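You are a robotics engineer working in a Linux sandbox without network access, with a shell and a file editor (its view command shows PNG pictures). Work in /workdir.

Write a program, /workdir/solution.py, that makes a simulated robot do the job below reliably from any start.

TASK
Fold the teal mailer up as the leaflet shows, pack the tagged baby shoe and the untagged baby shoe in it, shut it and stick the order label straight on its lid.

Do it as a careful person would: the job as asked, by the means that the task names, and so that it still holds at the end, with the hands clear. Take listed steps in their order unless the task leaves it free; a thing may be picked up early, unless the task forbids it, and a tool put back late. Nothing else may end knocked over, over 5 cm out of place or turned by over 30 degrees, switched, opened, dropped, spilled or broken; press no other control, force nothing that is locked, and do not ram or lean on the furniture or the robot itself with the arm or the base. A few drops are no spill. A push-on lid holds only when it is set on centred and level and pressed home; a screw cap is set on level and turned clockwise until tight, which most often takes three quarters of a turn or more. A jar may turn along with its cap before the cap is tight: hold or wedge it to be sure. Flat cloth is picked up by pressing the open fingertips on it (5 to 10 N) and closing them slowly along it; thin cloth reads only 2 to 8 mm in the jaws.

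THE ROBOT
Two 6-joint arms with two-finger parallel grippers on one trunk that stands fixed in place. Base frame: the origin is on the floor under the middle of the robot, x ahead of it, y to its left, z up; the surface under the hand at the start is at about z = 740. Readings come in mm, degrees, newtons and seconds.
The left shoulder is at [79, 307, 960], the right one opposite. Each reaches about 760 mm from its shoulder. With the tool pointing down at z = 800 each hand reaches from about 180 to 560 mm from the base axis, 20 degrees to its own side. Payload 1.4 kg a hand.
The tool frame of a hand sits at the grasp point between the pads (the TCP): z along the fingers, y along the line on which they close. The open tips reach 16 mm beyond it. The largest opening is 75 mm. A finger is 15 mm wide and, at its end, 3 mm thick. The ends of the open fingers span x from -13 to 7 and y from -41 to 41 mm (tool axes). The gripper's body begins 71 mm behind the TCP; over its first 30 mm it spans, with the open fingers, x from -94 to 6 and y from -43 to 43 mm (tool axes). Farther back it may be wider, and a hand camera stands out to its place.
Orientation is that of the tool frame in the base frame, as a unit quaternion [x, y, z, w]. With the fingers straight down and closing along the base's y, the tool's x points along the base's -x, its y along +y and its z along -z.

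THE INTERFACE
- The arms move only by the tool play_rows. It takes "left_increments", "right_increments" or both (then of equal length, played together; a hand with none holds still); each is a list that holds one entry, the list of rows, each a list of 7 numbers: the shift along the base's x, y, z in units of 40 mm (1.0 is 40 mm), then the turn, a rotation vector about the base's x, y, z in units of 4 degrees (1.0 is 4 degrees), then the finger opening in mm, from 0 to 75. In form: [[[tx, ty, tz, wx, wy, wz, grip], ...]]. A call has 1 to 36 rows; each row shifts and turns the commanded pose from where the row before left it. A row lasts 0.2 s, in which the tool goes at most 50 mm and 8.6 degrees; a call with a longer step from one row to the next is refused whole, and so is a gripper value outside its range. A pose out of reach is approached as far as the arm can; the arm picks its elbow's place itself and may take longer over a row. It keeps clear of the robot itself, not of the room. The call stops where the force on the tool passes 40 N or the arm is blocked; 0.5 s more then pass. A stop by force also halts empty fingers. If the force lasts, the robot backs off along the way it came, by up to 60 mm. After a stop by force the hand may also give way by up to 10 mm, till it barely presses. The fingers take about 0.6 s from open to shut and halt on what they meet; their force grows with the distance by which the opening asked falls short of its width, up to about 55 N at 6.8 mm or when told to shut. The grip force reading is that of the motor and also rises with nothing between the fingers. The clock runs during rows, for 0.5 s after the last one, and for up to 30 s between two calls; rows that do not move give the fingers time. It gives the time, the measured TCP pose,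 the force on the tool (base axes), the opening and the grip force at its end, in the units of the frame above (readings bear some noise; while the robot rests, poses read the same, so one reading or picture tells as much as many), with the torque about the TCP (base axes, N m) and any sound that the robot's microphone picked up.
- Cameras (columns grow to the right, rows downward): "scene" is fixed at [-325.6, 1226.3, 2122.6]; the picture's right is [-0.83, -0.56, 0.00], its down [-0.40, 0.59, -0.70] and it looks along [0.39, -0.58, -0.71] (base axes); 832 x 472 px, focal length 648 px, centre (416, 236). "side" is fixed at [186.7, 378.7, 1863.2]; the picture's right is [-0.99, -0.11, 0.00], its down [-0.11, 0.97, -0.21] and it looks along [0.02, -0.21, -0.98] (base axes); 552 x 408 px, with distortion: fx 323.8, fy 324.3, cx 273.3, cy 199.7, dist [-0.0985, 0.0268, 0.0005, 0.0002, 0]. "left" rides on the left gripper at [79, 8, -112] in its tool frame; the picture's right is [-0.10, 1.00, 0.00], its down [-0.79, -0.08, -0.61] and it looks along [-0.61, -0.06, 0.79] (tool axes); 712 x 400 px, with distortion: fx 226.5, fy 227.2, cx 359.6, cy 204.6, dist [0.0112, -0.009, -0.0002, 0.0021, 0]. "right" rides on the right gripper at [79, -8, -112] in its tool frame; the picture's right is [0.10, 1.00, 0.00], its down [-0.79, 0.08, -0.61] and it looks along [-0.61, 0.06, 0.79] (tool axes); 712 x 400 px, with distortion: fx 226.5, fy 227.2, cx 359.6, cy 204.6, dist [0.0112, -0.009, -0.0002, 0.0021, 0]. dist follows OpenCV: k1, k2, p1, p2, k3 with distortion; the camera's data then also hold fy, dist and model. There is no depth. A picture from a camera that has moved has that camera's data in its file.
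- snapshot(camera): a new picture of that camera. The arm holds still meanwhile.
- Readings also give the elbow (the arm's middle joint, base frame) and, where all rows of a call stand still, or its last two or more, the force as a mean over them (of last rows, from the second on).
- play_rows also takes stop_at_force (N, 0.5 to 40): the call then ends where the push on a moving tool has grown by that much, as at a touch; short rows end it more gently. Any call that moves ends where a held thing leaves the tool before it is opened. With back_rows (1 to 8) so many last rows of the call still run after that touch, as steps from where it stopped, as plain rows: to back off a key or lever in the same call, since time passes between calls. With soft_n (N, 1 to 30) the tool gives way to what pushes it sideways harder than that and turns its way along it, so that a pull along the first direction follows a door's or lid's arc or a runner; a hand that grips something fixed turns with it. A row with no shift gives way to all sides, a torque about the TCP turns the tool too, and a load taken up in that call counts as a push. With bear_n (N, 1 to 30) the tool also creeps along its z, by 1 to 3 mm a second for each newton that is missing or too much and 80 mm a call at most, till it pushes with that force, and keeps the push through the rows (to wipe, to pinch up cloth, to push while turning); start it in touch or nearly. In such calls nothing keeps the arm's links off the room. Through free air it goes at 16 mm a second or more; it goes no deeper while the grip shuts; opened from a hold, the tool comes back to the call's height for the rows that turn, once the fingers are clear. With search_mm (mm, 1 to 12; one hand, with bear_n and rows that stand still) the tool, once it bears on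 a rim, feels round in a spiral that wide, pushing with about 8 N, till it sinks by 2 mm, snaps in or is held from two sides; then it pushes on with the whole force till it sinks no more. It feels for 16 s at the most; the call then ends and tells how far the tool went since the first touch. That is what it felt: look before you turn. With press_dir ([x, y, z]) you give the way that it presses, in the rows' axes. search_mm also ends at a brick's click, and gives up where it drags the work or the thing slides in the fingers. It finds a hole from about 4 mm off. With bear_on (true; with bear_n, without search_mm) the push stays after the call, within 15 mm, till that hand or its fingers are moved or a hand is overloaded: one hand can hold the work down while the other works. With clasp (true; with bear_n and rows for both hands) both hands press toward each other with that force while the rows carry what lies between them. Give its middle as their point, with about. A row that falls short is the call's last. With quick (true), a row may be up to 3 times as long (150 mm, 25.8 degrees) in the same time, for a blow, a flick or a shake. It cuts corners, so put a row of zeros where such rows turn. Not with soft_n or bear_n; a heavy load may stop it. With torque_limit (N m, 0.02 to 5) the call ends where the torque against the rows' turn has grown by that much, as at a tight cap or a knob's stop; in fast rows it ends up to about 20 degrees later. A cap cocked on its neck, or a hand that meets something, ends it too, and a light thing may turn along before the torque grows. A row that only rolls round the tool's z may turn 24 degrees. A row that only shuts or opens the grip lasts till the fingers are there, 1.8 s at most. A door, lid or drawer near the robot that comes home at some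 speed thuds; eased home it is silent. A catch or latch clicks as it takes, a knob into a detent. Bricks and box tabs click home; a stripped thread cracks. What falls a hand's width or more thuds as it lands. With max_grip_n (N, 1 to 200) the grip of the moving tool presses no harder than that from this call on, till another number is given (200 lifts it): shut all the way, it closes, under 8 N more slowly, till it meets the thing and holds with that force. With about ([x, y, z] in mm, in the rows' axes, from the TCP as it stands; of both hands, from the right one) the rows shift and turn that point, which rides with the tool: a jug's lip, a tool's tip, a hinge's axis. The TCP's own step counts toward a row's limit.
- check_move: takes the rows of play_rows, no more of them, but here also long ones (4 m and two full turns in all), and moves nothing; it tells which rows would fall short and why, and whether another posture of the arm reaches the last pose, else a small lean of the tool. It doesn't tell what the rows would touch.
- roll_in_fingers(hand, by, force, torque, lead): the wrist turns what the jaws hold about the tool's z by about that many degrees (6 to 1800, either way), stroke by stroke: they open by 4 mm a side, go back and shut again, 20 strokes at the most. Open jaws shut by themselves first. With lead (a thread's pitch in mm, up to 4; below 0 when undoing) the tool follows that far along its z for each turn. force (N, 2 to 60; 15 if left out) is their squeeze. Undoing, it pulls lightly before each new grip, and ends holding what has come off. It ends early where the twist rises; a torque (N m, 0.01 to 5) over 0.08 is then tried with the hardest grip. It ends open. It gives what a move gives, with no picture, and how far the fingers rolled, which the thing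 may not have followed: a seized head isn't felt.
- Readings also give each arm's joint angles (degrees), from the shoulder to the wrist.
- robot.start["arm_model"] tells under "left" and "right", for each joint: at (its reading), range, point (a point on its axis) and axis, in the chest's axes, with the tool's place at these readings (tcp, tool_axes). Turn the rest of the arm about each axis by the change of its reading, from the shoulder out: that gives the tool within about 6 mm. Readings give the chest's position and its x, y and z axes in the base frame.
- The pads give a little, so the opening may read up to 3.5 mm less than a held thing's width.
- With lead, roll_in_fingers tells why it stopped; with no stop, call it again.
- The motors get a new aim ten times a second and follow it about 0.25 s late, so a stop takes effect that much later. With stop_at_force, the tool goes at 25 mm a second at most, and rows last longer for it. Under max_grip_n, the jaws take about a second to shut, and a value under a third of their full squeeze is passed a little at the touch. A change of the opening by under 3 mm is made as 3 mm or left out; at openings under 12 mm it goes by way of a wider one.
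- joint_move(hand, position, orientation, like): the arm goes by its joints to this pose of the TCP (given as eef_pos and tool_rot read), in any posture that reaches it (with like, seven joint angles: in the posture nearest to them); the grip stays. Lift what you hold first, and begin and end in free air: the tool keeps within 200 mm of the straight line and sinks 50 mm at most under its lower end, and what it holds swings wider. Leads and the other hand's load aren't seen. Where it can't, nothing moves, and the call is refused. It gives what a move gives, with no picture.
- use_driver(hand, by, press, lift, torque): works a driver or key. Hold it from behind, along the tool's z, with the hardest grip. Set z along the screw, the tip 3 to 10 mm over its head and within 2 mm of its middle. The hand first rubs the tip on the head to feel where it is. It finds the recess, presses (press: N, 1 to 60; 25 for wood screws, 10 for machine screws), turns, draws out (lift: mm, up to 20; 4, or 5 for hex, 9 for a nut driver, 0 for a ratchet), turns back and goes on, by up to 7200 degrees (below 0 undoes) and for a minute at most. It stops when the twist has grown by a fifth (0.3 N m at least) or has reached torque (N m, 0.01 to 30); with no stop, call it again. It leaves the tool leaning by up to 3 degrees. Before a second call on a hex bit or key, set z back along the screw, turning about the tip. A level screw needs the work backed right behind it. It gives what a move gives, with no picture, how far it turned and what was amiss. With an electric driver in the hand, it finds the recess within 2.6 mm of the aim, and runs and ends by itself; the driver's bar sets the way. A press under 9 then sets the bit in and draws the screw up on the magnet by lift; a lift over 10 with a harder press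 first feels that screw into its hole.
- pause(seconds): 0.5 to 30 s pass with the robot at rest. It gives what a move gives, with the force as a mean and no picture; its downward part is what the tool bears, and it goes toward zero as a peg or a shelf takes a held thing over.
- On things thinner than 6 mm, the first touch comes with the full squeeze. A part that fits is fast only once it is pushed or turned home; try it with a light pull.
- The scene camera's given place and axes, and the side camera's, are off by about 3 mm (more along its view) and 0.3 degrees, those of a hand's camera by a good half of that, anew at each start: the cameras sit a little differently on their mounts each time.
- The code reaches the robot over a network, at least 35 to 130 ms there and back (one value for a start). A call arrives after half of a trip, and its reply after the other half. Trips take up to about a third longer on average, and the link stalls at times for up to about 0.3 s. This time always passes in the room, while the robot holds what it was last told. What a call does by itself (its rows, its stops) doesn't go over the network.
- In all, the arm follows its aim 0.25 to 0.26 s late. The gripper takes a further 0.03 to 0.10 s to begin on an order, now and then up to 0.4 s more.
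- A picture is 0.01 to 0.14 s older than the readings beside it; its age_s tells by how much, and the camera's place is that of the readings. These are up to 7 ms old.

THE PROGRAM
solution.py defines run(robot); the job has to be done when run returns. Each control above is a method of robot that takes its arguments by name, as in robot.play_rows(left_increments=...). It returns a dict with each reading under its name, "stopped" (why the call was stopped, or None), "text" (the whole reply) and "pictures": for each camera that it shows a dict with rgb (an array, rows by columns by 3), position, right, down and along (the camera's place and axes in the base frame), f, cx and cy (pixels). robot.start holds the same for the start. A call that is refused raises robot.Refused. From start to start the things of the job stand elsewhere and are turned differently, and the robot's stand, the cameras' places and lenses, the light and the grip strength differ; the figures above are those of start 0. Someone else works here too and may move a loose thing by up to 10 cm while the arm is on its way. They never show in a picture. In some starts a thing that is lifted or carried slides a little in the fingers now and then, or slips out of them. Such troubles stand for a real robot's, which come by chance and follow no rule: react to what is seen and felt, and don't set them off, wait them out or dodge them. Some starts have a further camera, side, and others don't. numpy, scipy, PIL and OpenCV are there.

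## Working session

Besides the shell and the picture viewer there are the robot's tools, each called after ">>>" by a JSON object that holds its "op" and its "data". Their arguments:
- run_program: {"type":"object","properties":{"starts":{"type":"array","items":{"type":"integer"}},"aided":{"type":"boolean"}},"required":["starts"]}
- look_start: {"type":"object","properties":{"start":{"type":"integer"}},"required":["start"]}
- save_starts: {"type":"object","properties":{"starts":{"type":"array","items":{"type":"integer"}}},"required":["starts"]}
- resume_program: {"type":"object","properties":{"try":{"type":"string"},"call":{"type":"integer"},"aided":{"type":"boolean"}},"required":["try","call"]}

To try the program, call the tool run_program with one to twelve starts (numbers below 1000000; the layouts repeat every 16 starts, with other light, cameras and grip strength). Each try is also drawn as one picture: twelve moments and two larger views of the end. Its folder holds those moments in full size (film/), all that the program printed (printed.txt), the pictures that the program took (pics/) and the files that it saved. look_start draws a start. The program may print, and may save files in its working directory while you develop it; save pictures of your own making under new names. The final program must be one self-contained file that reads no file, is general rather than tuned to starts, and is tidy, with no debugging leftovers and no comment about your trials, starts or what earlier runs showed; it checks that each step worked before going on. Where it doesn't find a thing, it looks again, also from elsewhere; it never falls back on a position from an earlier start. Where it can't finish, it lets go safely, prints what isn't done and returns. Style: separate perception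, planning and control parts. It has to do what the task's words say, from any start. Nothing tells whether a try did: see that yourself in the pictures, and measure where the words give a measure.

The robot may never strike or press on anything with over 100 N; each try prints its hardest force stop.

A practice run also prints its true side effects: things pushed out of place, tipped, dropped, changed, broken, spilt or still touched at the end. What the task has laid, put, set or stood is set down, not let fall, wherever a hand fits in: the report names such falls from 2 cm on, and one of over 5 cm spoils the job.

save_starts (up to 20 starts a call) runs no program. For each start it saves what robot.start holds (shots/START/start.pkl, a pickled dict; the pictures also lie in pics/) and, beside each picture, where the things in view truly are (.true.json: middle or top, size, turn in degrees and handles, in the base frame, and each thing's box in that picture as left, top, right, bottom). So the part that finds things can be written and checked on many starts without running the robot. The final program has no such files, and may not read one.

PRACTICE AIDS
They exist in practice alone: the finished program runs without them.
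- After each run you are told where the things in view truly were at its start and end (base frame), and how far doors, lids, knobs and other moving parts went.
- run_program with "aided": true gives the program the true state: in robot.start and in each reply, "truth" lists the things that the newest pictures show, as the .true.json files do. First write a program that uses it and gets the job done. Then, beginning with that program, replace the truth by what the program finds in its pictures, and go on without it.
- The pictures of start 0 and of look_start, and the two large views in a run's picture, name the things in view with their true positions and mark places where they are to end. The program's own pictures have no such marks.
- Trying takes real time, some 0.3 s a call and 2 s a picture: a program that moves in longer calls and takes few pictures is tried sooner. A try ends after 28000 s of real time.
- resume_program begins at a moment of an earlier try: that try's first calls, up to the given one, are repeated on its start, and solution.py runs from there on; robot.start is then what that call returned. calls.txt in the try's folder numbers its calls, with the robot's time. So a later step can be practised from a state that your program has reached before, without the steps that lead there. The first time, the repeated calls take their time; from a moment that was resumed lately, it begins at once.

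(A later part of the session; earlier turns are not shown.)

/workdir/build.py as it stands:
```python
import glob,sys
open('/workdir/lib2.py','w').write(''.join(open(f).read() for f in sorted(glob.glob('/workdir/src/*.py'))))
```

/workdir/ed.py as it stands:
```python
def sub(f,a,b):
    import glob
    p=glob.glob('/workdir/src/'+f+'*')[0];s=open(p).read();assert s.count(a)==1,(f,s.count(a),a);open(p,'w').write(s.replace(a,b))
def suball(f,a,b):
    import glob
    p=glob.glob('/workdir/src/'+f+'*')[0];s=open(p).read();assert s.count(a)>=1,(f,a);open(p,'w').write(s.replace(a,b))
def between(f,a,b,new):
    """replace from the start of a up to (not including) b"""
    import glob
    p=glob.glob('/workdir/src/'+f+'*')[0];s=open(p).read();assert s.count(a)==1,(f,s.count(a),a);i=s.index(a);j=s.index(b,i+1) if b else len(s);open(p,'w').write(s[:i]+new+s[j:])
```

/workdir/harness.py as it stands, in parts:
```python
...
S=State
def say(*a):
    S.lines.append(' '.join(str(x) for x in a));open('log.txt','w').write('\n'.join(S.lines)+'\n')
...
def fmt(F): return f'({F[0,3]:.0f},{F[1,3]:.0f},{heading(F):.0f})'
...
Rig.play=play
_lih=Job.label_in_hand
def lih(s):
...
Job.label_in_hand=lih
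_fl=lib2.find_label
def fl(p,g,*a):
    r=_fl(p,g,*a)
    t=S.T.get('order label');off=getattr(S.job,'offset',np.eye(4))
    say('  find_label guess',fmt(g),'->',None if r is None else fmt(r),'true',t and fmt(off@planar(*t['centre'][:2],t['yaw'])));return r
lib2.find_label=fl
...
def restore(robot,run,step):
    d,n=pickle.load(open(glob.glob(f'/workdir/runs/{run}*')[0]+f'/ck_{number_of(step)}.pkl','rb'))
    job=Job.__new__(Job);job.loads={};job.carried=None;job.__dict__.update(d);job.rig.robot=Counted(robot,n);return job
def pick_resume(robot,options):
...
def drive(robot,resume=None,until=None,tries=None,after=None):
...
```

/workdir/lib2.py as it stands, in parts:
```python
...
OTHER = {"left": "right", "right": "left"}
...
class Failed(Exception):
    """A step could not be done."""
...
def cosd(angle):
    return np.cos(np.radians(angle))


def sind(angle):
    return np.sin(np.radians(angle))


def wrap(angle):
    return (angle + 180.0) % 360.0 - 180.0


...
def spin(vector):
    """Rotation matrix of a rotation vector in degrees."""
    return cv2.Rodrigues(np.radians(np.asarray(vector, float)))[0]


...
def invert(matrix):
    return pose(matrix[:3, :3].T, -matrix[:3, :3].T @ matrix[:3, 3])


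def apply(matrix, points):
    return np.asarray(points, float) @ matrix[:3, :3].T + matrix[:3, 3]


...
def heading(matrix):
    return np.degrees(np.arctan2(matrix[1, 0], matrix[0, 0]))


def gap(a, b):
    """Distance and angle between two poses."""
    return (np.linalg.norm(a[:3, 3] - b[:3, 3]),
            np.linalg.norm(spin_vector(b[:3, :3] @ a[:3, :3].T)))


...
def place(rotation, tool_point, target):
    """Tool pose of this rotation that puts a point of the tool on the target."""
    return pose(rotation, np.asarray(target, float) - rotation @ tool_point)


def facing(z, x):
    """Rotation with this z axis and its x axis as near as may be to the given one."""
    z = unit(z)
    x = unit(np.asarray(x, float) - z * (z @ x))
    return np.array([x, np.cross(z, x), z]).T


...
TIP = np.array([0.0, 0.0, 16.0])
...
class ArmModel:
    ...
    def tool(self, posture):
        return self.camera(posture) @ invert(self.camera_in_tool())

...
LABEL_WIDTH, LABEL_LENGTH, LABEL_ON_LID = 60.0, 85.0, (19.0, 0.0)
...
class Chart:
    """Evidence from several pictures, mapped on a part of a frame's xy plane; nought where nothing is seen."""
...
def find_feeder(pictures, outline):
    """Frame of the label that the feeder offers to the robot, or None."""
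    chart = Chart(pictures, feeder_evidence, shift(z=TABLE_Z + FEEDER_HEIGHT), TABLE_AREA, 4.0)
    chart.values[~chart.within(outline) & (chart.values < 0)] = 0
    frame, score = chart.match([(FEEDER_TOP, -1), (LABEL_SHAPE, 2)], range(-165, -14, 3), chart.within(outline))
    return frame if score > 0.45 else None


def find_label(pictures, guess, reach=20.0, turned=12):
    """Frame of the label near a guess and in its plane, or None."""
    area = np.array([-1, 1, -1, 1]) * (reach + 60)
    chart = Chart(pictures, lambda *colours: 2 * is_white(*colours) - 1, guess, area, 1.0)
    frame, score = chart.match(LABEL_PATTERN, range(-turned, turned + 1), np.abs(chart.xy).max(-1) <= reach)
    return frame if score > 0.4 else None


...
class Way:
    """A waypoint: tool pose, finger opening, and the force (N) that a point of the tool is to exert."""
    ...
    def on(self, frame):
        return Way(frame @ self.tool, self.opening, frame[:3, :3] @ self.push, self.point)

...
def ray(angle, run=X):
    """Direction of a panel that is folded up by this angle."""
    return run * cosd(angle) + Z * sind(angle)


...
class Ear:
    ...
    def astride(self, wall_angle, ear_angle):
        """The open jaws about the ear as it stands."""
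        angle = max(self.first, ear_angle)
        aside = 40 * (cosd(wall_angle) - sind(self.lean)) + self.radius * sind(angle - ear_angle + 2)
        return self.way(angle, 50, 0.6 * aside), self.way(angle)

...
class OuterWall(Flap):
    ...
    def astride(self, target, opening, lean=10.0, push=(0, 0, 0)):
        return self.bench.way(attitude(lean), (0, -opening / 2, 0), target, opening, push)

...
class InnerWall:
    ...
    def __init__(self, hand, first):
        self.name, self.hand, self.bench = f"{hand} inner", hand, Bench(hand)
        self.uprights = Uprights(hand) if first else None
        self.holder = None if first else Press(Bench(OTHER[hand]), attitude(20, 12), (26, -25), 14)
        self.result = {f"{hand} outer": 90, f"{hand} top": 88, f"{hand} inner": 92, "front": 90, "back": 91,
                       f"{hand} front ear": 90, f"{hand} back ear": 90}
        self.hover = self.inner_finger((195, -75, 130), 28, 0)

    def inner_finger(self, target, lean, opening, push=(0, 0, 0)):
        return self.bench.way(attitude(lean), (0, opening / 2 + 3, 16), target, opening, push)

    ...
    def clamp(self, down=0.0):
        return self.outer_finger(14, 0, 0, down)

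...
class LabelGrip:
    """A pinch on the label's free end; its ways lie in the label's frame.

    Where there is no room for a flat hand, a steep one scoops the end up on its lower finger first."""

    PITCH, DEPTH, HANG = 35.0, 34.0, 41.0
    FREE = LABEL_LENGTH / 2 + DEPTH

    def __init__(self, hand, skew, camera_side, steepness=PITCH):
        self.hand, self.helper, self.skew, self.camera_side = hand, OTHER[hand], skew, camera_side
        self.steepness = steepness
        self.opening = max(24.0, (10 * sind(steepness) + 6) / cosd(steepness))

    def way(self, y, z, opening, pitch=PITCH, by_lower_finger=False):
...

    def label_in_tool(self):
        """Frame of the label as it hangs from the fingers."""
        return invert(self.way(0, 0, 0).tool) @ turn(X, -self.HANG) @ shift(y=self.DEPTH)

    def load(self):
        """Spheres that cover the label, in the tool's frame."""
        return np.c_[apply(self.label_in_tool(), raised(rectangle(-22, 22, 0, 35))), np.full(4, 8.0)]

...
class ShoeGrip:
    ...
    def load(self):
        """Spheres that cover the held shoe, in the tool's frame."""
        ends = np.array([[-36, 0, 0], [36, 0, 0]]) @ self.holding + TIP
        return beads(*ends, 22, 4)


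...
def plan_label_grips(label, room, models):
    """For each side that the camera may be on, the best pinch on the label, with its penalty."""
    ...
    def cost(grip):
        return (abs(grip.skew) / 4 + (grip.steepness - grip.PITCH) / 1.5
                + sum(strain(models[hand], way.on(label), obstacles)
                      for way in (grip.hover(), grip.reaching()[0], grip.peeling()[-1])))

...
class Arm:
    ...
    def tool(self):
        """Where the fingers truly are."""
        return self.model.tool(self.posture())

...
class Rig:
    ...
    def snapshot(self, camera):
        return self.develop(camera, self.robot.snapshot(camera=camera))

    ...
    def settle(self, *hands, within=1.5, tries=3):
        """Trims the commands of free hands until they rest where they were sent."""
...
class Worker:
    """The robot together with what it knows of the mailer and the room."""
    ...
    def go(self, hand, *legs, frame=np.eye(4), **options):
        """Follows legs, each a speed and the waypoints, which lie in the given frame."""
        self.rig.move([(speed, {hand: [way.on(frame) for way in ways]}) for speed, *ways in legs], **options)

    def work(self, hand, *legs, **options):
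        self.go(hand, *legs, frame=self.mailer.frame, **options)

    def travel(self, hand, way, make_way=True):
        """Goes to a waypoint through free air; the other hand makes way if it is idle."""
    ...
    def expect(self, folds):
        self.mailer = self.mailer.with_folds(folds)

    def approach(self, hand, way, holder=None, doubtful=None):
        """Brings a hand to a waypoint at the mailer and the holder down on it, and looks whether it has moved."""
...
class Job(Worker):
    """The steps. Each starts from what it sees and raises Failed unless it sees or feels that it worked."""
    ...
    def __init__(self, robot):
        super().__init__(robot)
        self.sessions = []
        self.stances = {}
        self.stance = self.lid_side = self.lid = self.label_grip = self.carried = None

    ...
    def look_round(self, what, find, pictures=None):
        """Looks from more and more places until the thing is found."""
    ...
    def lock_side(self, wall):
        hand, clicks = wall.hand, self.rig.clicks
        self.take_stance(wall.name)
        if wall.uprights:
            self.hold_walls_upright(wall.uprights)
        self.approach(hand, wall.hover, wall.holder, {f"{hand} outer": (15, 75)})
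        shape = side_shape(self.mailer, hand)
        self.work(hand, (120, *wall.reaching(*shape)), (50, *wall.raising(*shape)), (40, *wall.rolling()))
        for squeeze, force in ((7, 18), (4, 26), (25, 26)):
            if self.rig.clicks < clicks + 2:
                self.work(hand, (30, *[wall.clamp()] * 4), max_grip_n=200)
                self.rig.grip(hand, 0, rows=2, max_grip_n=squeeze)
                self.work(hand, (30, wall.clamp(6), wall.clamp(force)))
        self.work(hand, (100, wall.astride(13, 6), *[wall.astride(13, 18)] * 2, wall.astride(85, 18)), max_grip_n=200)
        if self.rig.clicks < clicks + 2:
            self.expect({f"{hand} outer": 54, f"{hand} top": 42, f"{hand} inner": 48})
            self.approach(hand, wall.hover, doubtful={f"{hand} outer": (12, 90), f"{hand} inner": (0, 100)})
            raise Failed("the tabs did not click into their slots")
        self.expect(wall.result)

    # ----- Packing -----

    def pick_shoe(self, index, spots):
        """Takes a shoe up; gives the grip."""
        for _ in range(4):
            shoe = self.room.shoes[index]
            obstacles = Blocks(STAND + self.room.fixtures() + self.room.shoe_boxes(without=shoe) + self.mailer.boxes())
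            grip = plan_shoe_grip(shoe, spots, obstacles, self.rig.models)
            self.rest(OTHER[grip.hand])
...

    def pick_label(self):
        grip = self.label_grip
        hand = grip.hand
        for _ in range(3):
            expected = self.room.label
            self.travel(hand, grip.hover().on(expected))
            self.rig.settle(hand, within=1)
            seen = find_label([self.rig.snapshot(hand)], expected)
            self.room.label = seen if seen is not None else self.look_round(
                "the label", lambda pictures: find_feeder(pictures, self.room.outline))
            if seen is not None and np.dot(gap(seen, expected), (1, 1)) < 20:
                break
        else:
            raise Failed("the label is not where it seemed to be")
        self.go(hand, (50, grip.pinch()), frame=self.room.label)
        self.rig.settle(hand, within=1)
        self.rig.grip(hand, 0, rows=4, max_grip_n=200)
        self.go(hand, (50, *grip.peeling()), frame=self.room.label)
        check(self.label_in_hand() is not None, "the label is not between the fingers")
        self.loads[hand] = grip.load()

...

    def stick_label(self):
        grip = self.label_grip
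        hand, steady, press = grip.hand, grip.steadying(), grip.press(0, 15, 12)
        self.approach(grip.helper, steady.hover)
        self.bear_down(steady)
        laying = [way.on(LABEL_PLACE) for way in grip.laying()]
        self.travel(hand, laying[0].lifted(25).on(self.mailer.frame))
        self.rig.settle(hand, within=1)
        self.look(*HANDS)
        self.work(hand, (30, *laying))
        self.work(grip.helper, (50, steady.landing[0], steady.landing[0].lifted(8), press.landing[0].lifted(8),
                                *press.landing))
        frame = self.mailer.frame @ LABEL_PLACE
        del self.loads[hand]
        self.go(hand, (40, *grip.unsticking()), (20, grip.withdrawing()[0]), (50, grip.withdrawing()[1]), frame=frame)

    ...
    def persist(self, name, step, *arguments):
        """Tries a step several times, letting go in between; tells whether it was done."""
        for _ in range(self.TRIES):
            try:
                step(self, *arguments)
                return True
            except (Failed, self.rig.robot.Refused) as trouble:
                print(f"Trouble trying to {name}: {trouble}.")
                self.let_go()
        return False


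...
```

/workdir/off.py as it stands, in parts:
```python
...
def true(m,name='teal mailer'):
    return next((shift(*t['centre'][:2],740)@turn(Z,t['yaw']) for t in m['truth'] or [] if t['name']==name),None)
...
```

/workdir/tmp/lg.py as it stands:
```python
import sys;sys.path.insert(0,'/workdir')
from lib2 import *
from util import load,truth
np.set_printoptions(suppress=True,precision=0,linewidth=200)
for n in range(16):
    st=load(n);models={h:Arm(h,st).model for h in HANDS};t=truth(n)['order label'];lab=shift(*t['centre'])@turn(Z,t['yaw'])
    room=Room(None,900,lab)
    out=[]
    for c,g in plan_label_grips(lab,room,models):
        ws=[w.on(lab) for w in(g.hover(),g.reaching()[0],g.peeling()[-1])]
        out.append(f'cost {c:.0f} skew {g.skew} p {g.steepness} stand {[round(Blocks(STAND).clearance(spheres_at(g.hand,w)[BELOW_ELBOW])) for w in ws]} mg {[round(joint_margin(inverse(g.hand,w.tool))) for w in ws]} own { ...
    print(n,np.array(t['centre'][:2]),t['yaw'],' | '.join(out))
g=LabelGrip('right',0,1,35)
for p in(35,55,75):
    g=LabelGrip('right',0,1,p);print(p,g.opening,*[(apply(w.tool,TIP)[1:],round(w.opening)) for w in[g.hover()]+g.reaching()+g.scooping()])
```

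```bash
cd /workdir; cat > tmp/e2.py <<'E'
import sys;sys.path.insert(0,'/workdir')
from ed import *
between('d_rec','    PITCH, DEPTH, HANG = 35.0','    def label_in_tool','''    PITCH, HANG, HELD = 35.0, 41.0, 8.5
    DEPTH, FREE = LABEL_LENGTH / 2 - HELD, LABEL_LENGTH - HELD

    def __init__(self, hand, skew, camera_side, steepness=PITCH):
        self.hand, self.helper, self.skew, self.camera_side = hand, OTHER[hand], skew, camera_side
        self.steepness = steepness
        self.opening = max(24.0, (self.HELD * sind(steepness) + 7) / cosd(steepness))

    def way(self, y, z, opening, pitch=PITCH, by_lower_finger=False):
        rotation = spin(ray(90 - pitch, Y) * self.skew) @ facing(ray(-pitch, Y), X * self.camera_side)
        lower = -np.sign(rotation[:, 1] @ (Y + Z)) * opening / 2 * by_lower_finger
        return Way(place(rotation, TIP + lower * Y, (0, y, z)), opening)

    def under_edge(self, y, z, opening):
        """The lower finger's spot for the label's edge is so far from where that edge lies."""
        tip = (0, y - LABEL_LENGTH / 2, z) + self.HELD * ray(-self.steepness, Y)
        return self.way(*tip[1:], opening, self.steepness, True)

    def hover(self):
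        return self.under_edge(-40 * cosd(self.steepness), 40 * sind(self.steepness) ** 3, self.opening)

    def reaching(self):
        return self.under_edge(-7, -2, self.opening)

    def scooping(self):
        """The edge is led along the curve that it takes as the label bends up."""
        bends = self.steepness / 70 * np.array([0, 1 / 3, 2 / 3, 1, 1])
        return [self.under_edge(0.5 + 13 * bend**2.3, 22 * bend, opening)
                for bend, opening in zip(bends, (*np.linspace(self.opening, 12, 4), 0))]

    def peeling(self):
        return [self.way(y, z, 0, self.steepness)
                for y, z in ((-22, 28), (-8, 55), (-8, 35 + self.FREE * sind(self.steepness)))]

''')
sub('d_rou','grip.reaching()[0]','grip.reaching()')
between('f_job','    def pick_label','    def stick_label','''    def hover_at_label(self):
        grip = self.label_grip
        for _ in range(3):
            expected = self.room.label
            self.travel(grip.hand, grip.hover().on(expected))
            self.rig.settle(grip.hand, within=1)
            seen = find_label([self.rig.snapshot(grip.hand)], expected)
            self.room.label = seen if seen is not None else self.look_round(
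                "the label", lambda pictures: find_feeder(pictures, self.room.outline))
            if seen is not None and np.dot(gap(seen, expected), (1, 1)) < 14:
                return
        raise Failed("the label is not where it seemed to be")

    def pick_label(self):
        grip, hand = self.label_grip, self.label_grip.hand
        if hand in self.loads:
            self.travel(hand, grip.peeling()[-1].on(self.room.label))
        else:
            self.hover_at_label()
            self.go(hand, (50, grip.reaching()), frame=self.room.label)
            self.rig.settle(hand, within=1)
            self.go(hand, (20, *grip.scooping()), frame=self.room.label, max_grip_n=200)
            self.rig.grip(hand, 0)
            self.loads[hand] = grip.load()
            self.go(hand, (50, *grip.peeling()), frame=self.room.label)
        if find_label([self.rig.snapshot(hand)], self.room.label) is not None:
            del self.loads[hand]
            raise Failed("the label has stayed on the feeder")

''')
sub('c_per','def find_label(pictures, guess, reach=20.0, turned=12):','def find_label(pictures, guess, reach=20.0, turned=16):')
sub('f_job','''        hand, clicks = wall.hand, self.rig.clicks
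        self.take_stance''','''        hand, clicks = wall.hand, self.rig.clicks
        if hand in self.locked:
            return
        self.take_stance''')
between('f_job','''        self.work(hand, (100, wall.astride(13, 6)''','    # ----- Packing','''        if self.rig.clicks >= clicks + 2:
            self.locked.add(hand)
        self.expect(wall.result if hand in self.locked else wall.sprung)
        self.work(hand, (100, wall.astride(13, 6), *[wall.astride(13, 18)] * 2, wall.astride(85, 18)), max_grip_n=200)
        if hand not in self.locked:
            self.approach(hand, wall.hover, doubtful={f"{hand} outer": (12, 90), f"{hand} inner": (0, 100)})
            raise Failed("the tabs did not click into their slots")

''')
sub('d_rec','''        self.hover = self.inner_finger((195''','''        self.sprung = {f"{hand} outer": 54, f"{hand} top": 42, f"{hand} inner": 48}
        self.hover = self.inner_finger((195''')
sub('f_job','''        self.stances = {}
''','''        self.stances, self.locked = {}, set()
''')
sub('f_job','except (Failed, self.rig.robot.Refused) as trouble:','except (Failed, self.rig.robot.Refused, ValueError, cv2.error) as trouble:')
s=open('/workdir/harness.py').read()
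i=s.index('_lih=Job.label_in_hand');j=s.index('_fl=lib2.find_label')
s=s[:i]+'''_match=Chart.match
def match(s,*a):
    r=_match(s,*a);S.score=r[1];return r
Chart.match=match
'''+s[j:]
s=s.replace("None if r is None else fmt(r),'true'","None if r is None else fmt(r),f'score {S.score:.2f}','true'").replace("job.loads={};","job.loads={};job.locked=set();")
open('/workdir/harness.py','w').write(s)
E
python3 tmp/e2.py; python3 build.py; sed -i 's/g.reaching()\[0\]/g.reaching()/; s/\[g.hover()\]+g.reaching()/[g.hover(),g.reaching()]/' tmp/lg.py; python3 tmp/lg.py | sed -n '1p;5p;10p;17,19p'; python3 -c "
import numpy as np; print(issubclass(np.linalg.LinAlgError,ValueError))"; grep -h "order label" -m1 runs/070*/log.txt | head -3; python3 -c "
import json;print([t for t in json.load(open('/workdir/shots/0/pics/000_scene.true.json')) if 'label' in str(t)])" 2>&1 | cut -c1-900
```

```text
0 [ 259. -203.] -98.0 cost 43 skew -32 p 75 stand [17, 20, 80] mg [26, 34, 10] own 52 | cost 92 skew 32 p 75 stand [7, 9, 58] mg [10, 5, 25] own 28
4 [ 294. -413.] -64.0 cost 465 skew -32 p 75 stand [12, 15, 60] mg [-7, -6, -4] own 24 | cost 17 skew 24 p 45 stand [35, 16, 87] mg [23, 29, 15] own 56
9 [ 281. -271.] -53.0 cost 143 skew -8 p 75 stand [3, -4, 88] mg [11, 11, 12] own 36 | cost 22 skew 32 p 55 stand [48, 34, 98] mg [33, 40, 20] own 23
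35 24.0 (array([-61.,  13.]), 24) (array([-36.,   3.]), 24) (array([-28.,   5.]), 24) (array([-29.,   7.]), 20) (array([-29.,   9.]), 16) (array([-29.,  11.]), 12) (array([-32.,   6.]), 0)
55 24.343385626655657 (array([-51.,  22.]), 24) (array([-35.,  -2.]), 24) (array([-27.,   0.]), 24) (array([-28.,   5.]), 20) (array([-28.,   9.]), 16) (array([-25.,  14.]), 12) (array([-30.,  10.]), 0)
75 58.76835500042937 (array([-22.,  35.]), 59) (array([-19.,  -3.]), 59) (array([-11.,  -1.]), 59) (array([-18.,   5.]), 43) (array([-20.,  11.]), 28) (array([-19.,  17.]), 12) (array([-25.,  15.]), 0)
True
[]
```

```bash
cd /workdir; cat > tmp/e3.py <<'E'
import sys;sys.path.insert(0,'/workdir')
from ed import *
between('f_job','''        for squeeze, force in ((7''','    # ----- Packing','''        try:
            for squeeze, force in ((7, 18), (4, 26), (25, 26)):
                if self.rig.clicks < clicks + 2:
                    self.work(hand, (30, *[wall.clamp()] * 4), max_grip_n=200)
                    self.rig.grip(hand, 0, rows=2, max_grip_n=squeeze)
                    self.work(hand, (30, wall.clamp(6), wall.clamp(force)))
            self.work(hand, (100, wall.astride(13, 6), *[wall.astride(13, 18)] * 2, wall.astride(85, 18)), max_grip_n=200)
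        finally:
            if self.rig.clicks >= clicks + 2:
                self.locked.add(hand)
            self.expect(wall.result if hand in self.locked else wall.sprung)
        if hand not in self.locked:
            self.approach(hand, wall.hover, doubtful={f"{hand} outer": (12, 90), f"{hand} inner": (0, 100)})
            raise Failed("the tabs did not click into their slots")

''')
E
python3 tmp/e3.py; python3 build.py; cat > solution.py <<'E'
import sys;sys.path.insert(0,'/workdir')
import harness
from harness import *
def label_state(self,tag,cams=('scene',)):
    g=self.label_grip
    for c in cams: self.rig.snapshot(c)
    t=S.T['order label'];tool=self.rig[g.hand].tool;off=self.offset;I=invert(self.room.label)
    e=I@tool@g.label_in_tool()
    say('  label',tag,self.rig.robot.n,'fresh',S.fresh['order label'],'true',apply(I@off,t['centre']),'yaw',round(wrap(t['yaw']+heading(off)-heading(self.room.label)),1),'tilt',t['tilt'],np.array(t['foot_top_z'])-815,'| if held',e[:3,3],'tip',apply(I@tool,TIP),'w',self.rig[g.hand].width)
_go=Worker.go
def go(self,hand,*legs,**o):
    if S.step=='take the label' and 'frame' in o and len(legs[0])==4: label_state(self,'pinched',(hand,'scene'))
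    return _go(self,hand,*legs,**o)
Worker.go=go
def choose(self):
    c,self.label_grip=min(plan_label_grips(self.room.label,self.room,self.rig.models),key=lambda o:o[0]);g=self.label_grip
    say('grip',c,g.skew,g.steepness,g.camera_side)
def after(self):
    g=self.label_grip;label_state(self,'peeled')
    self.go(g.hand,(60,g.way(20,100,0)),frame=self.room.label);label_state(self,'flat',(g.hand,'scene'))
    self.rig.grip(g.helper,0);say('empty',self.rig[g.helper].width,self.rig.grip(g.helper,0))
Job.STEPS=Job.STEPS[:3]+(('pick a grip',choose),next(s for s in Job.STEPS if s[0]=='take the label'))
def run(robot): harness.drive(robot,tries=3,after=after)
E
```

```text
(no output)
```

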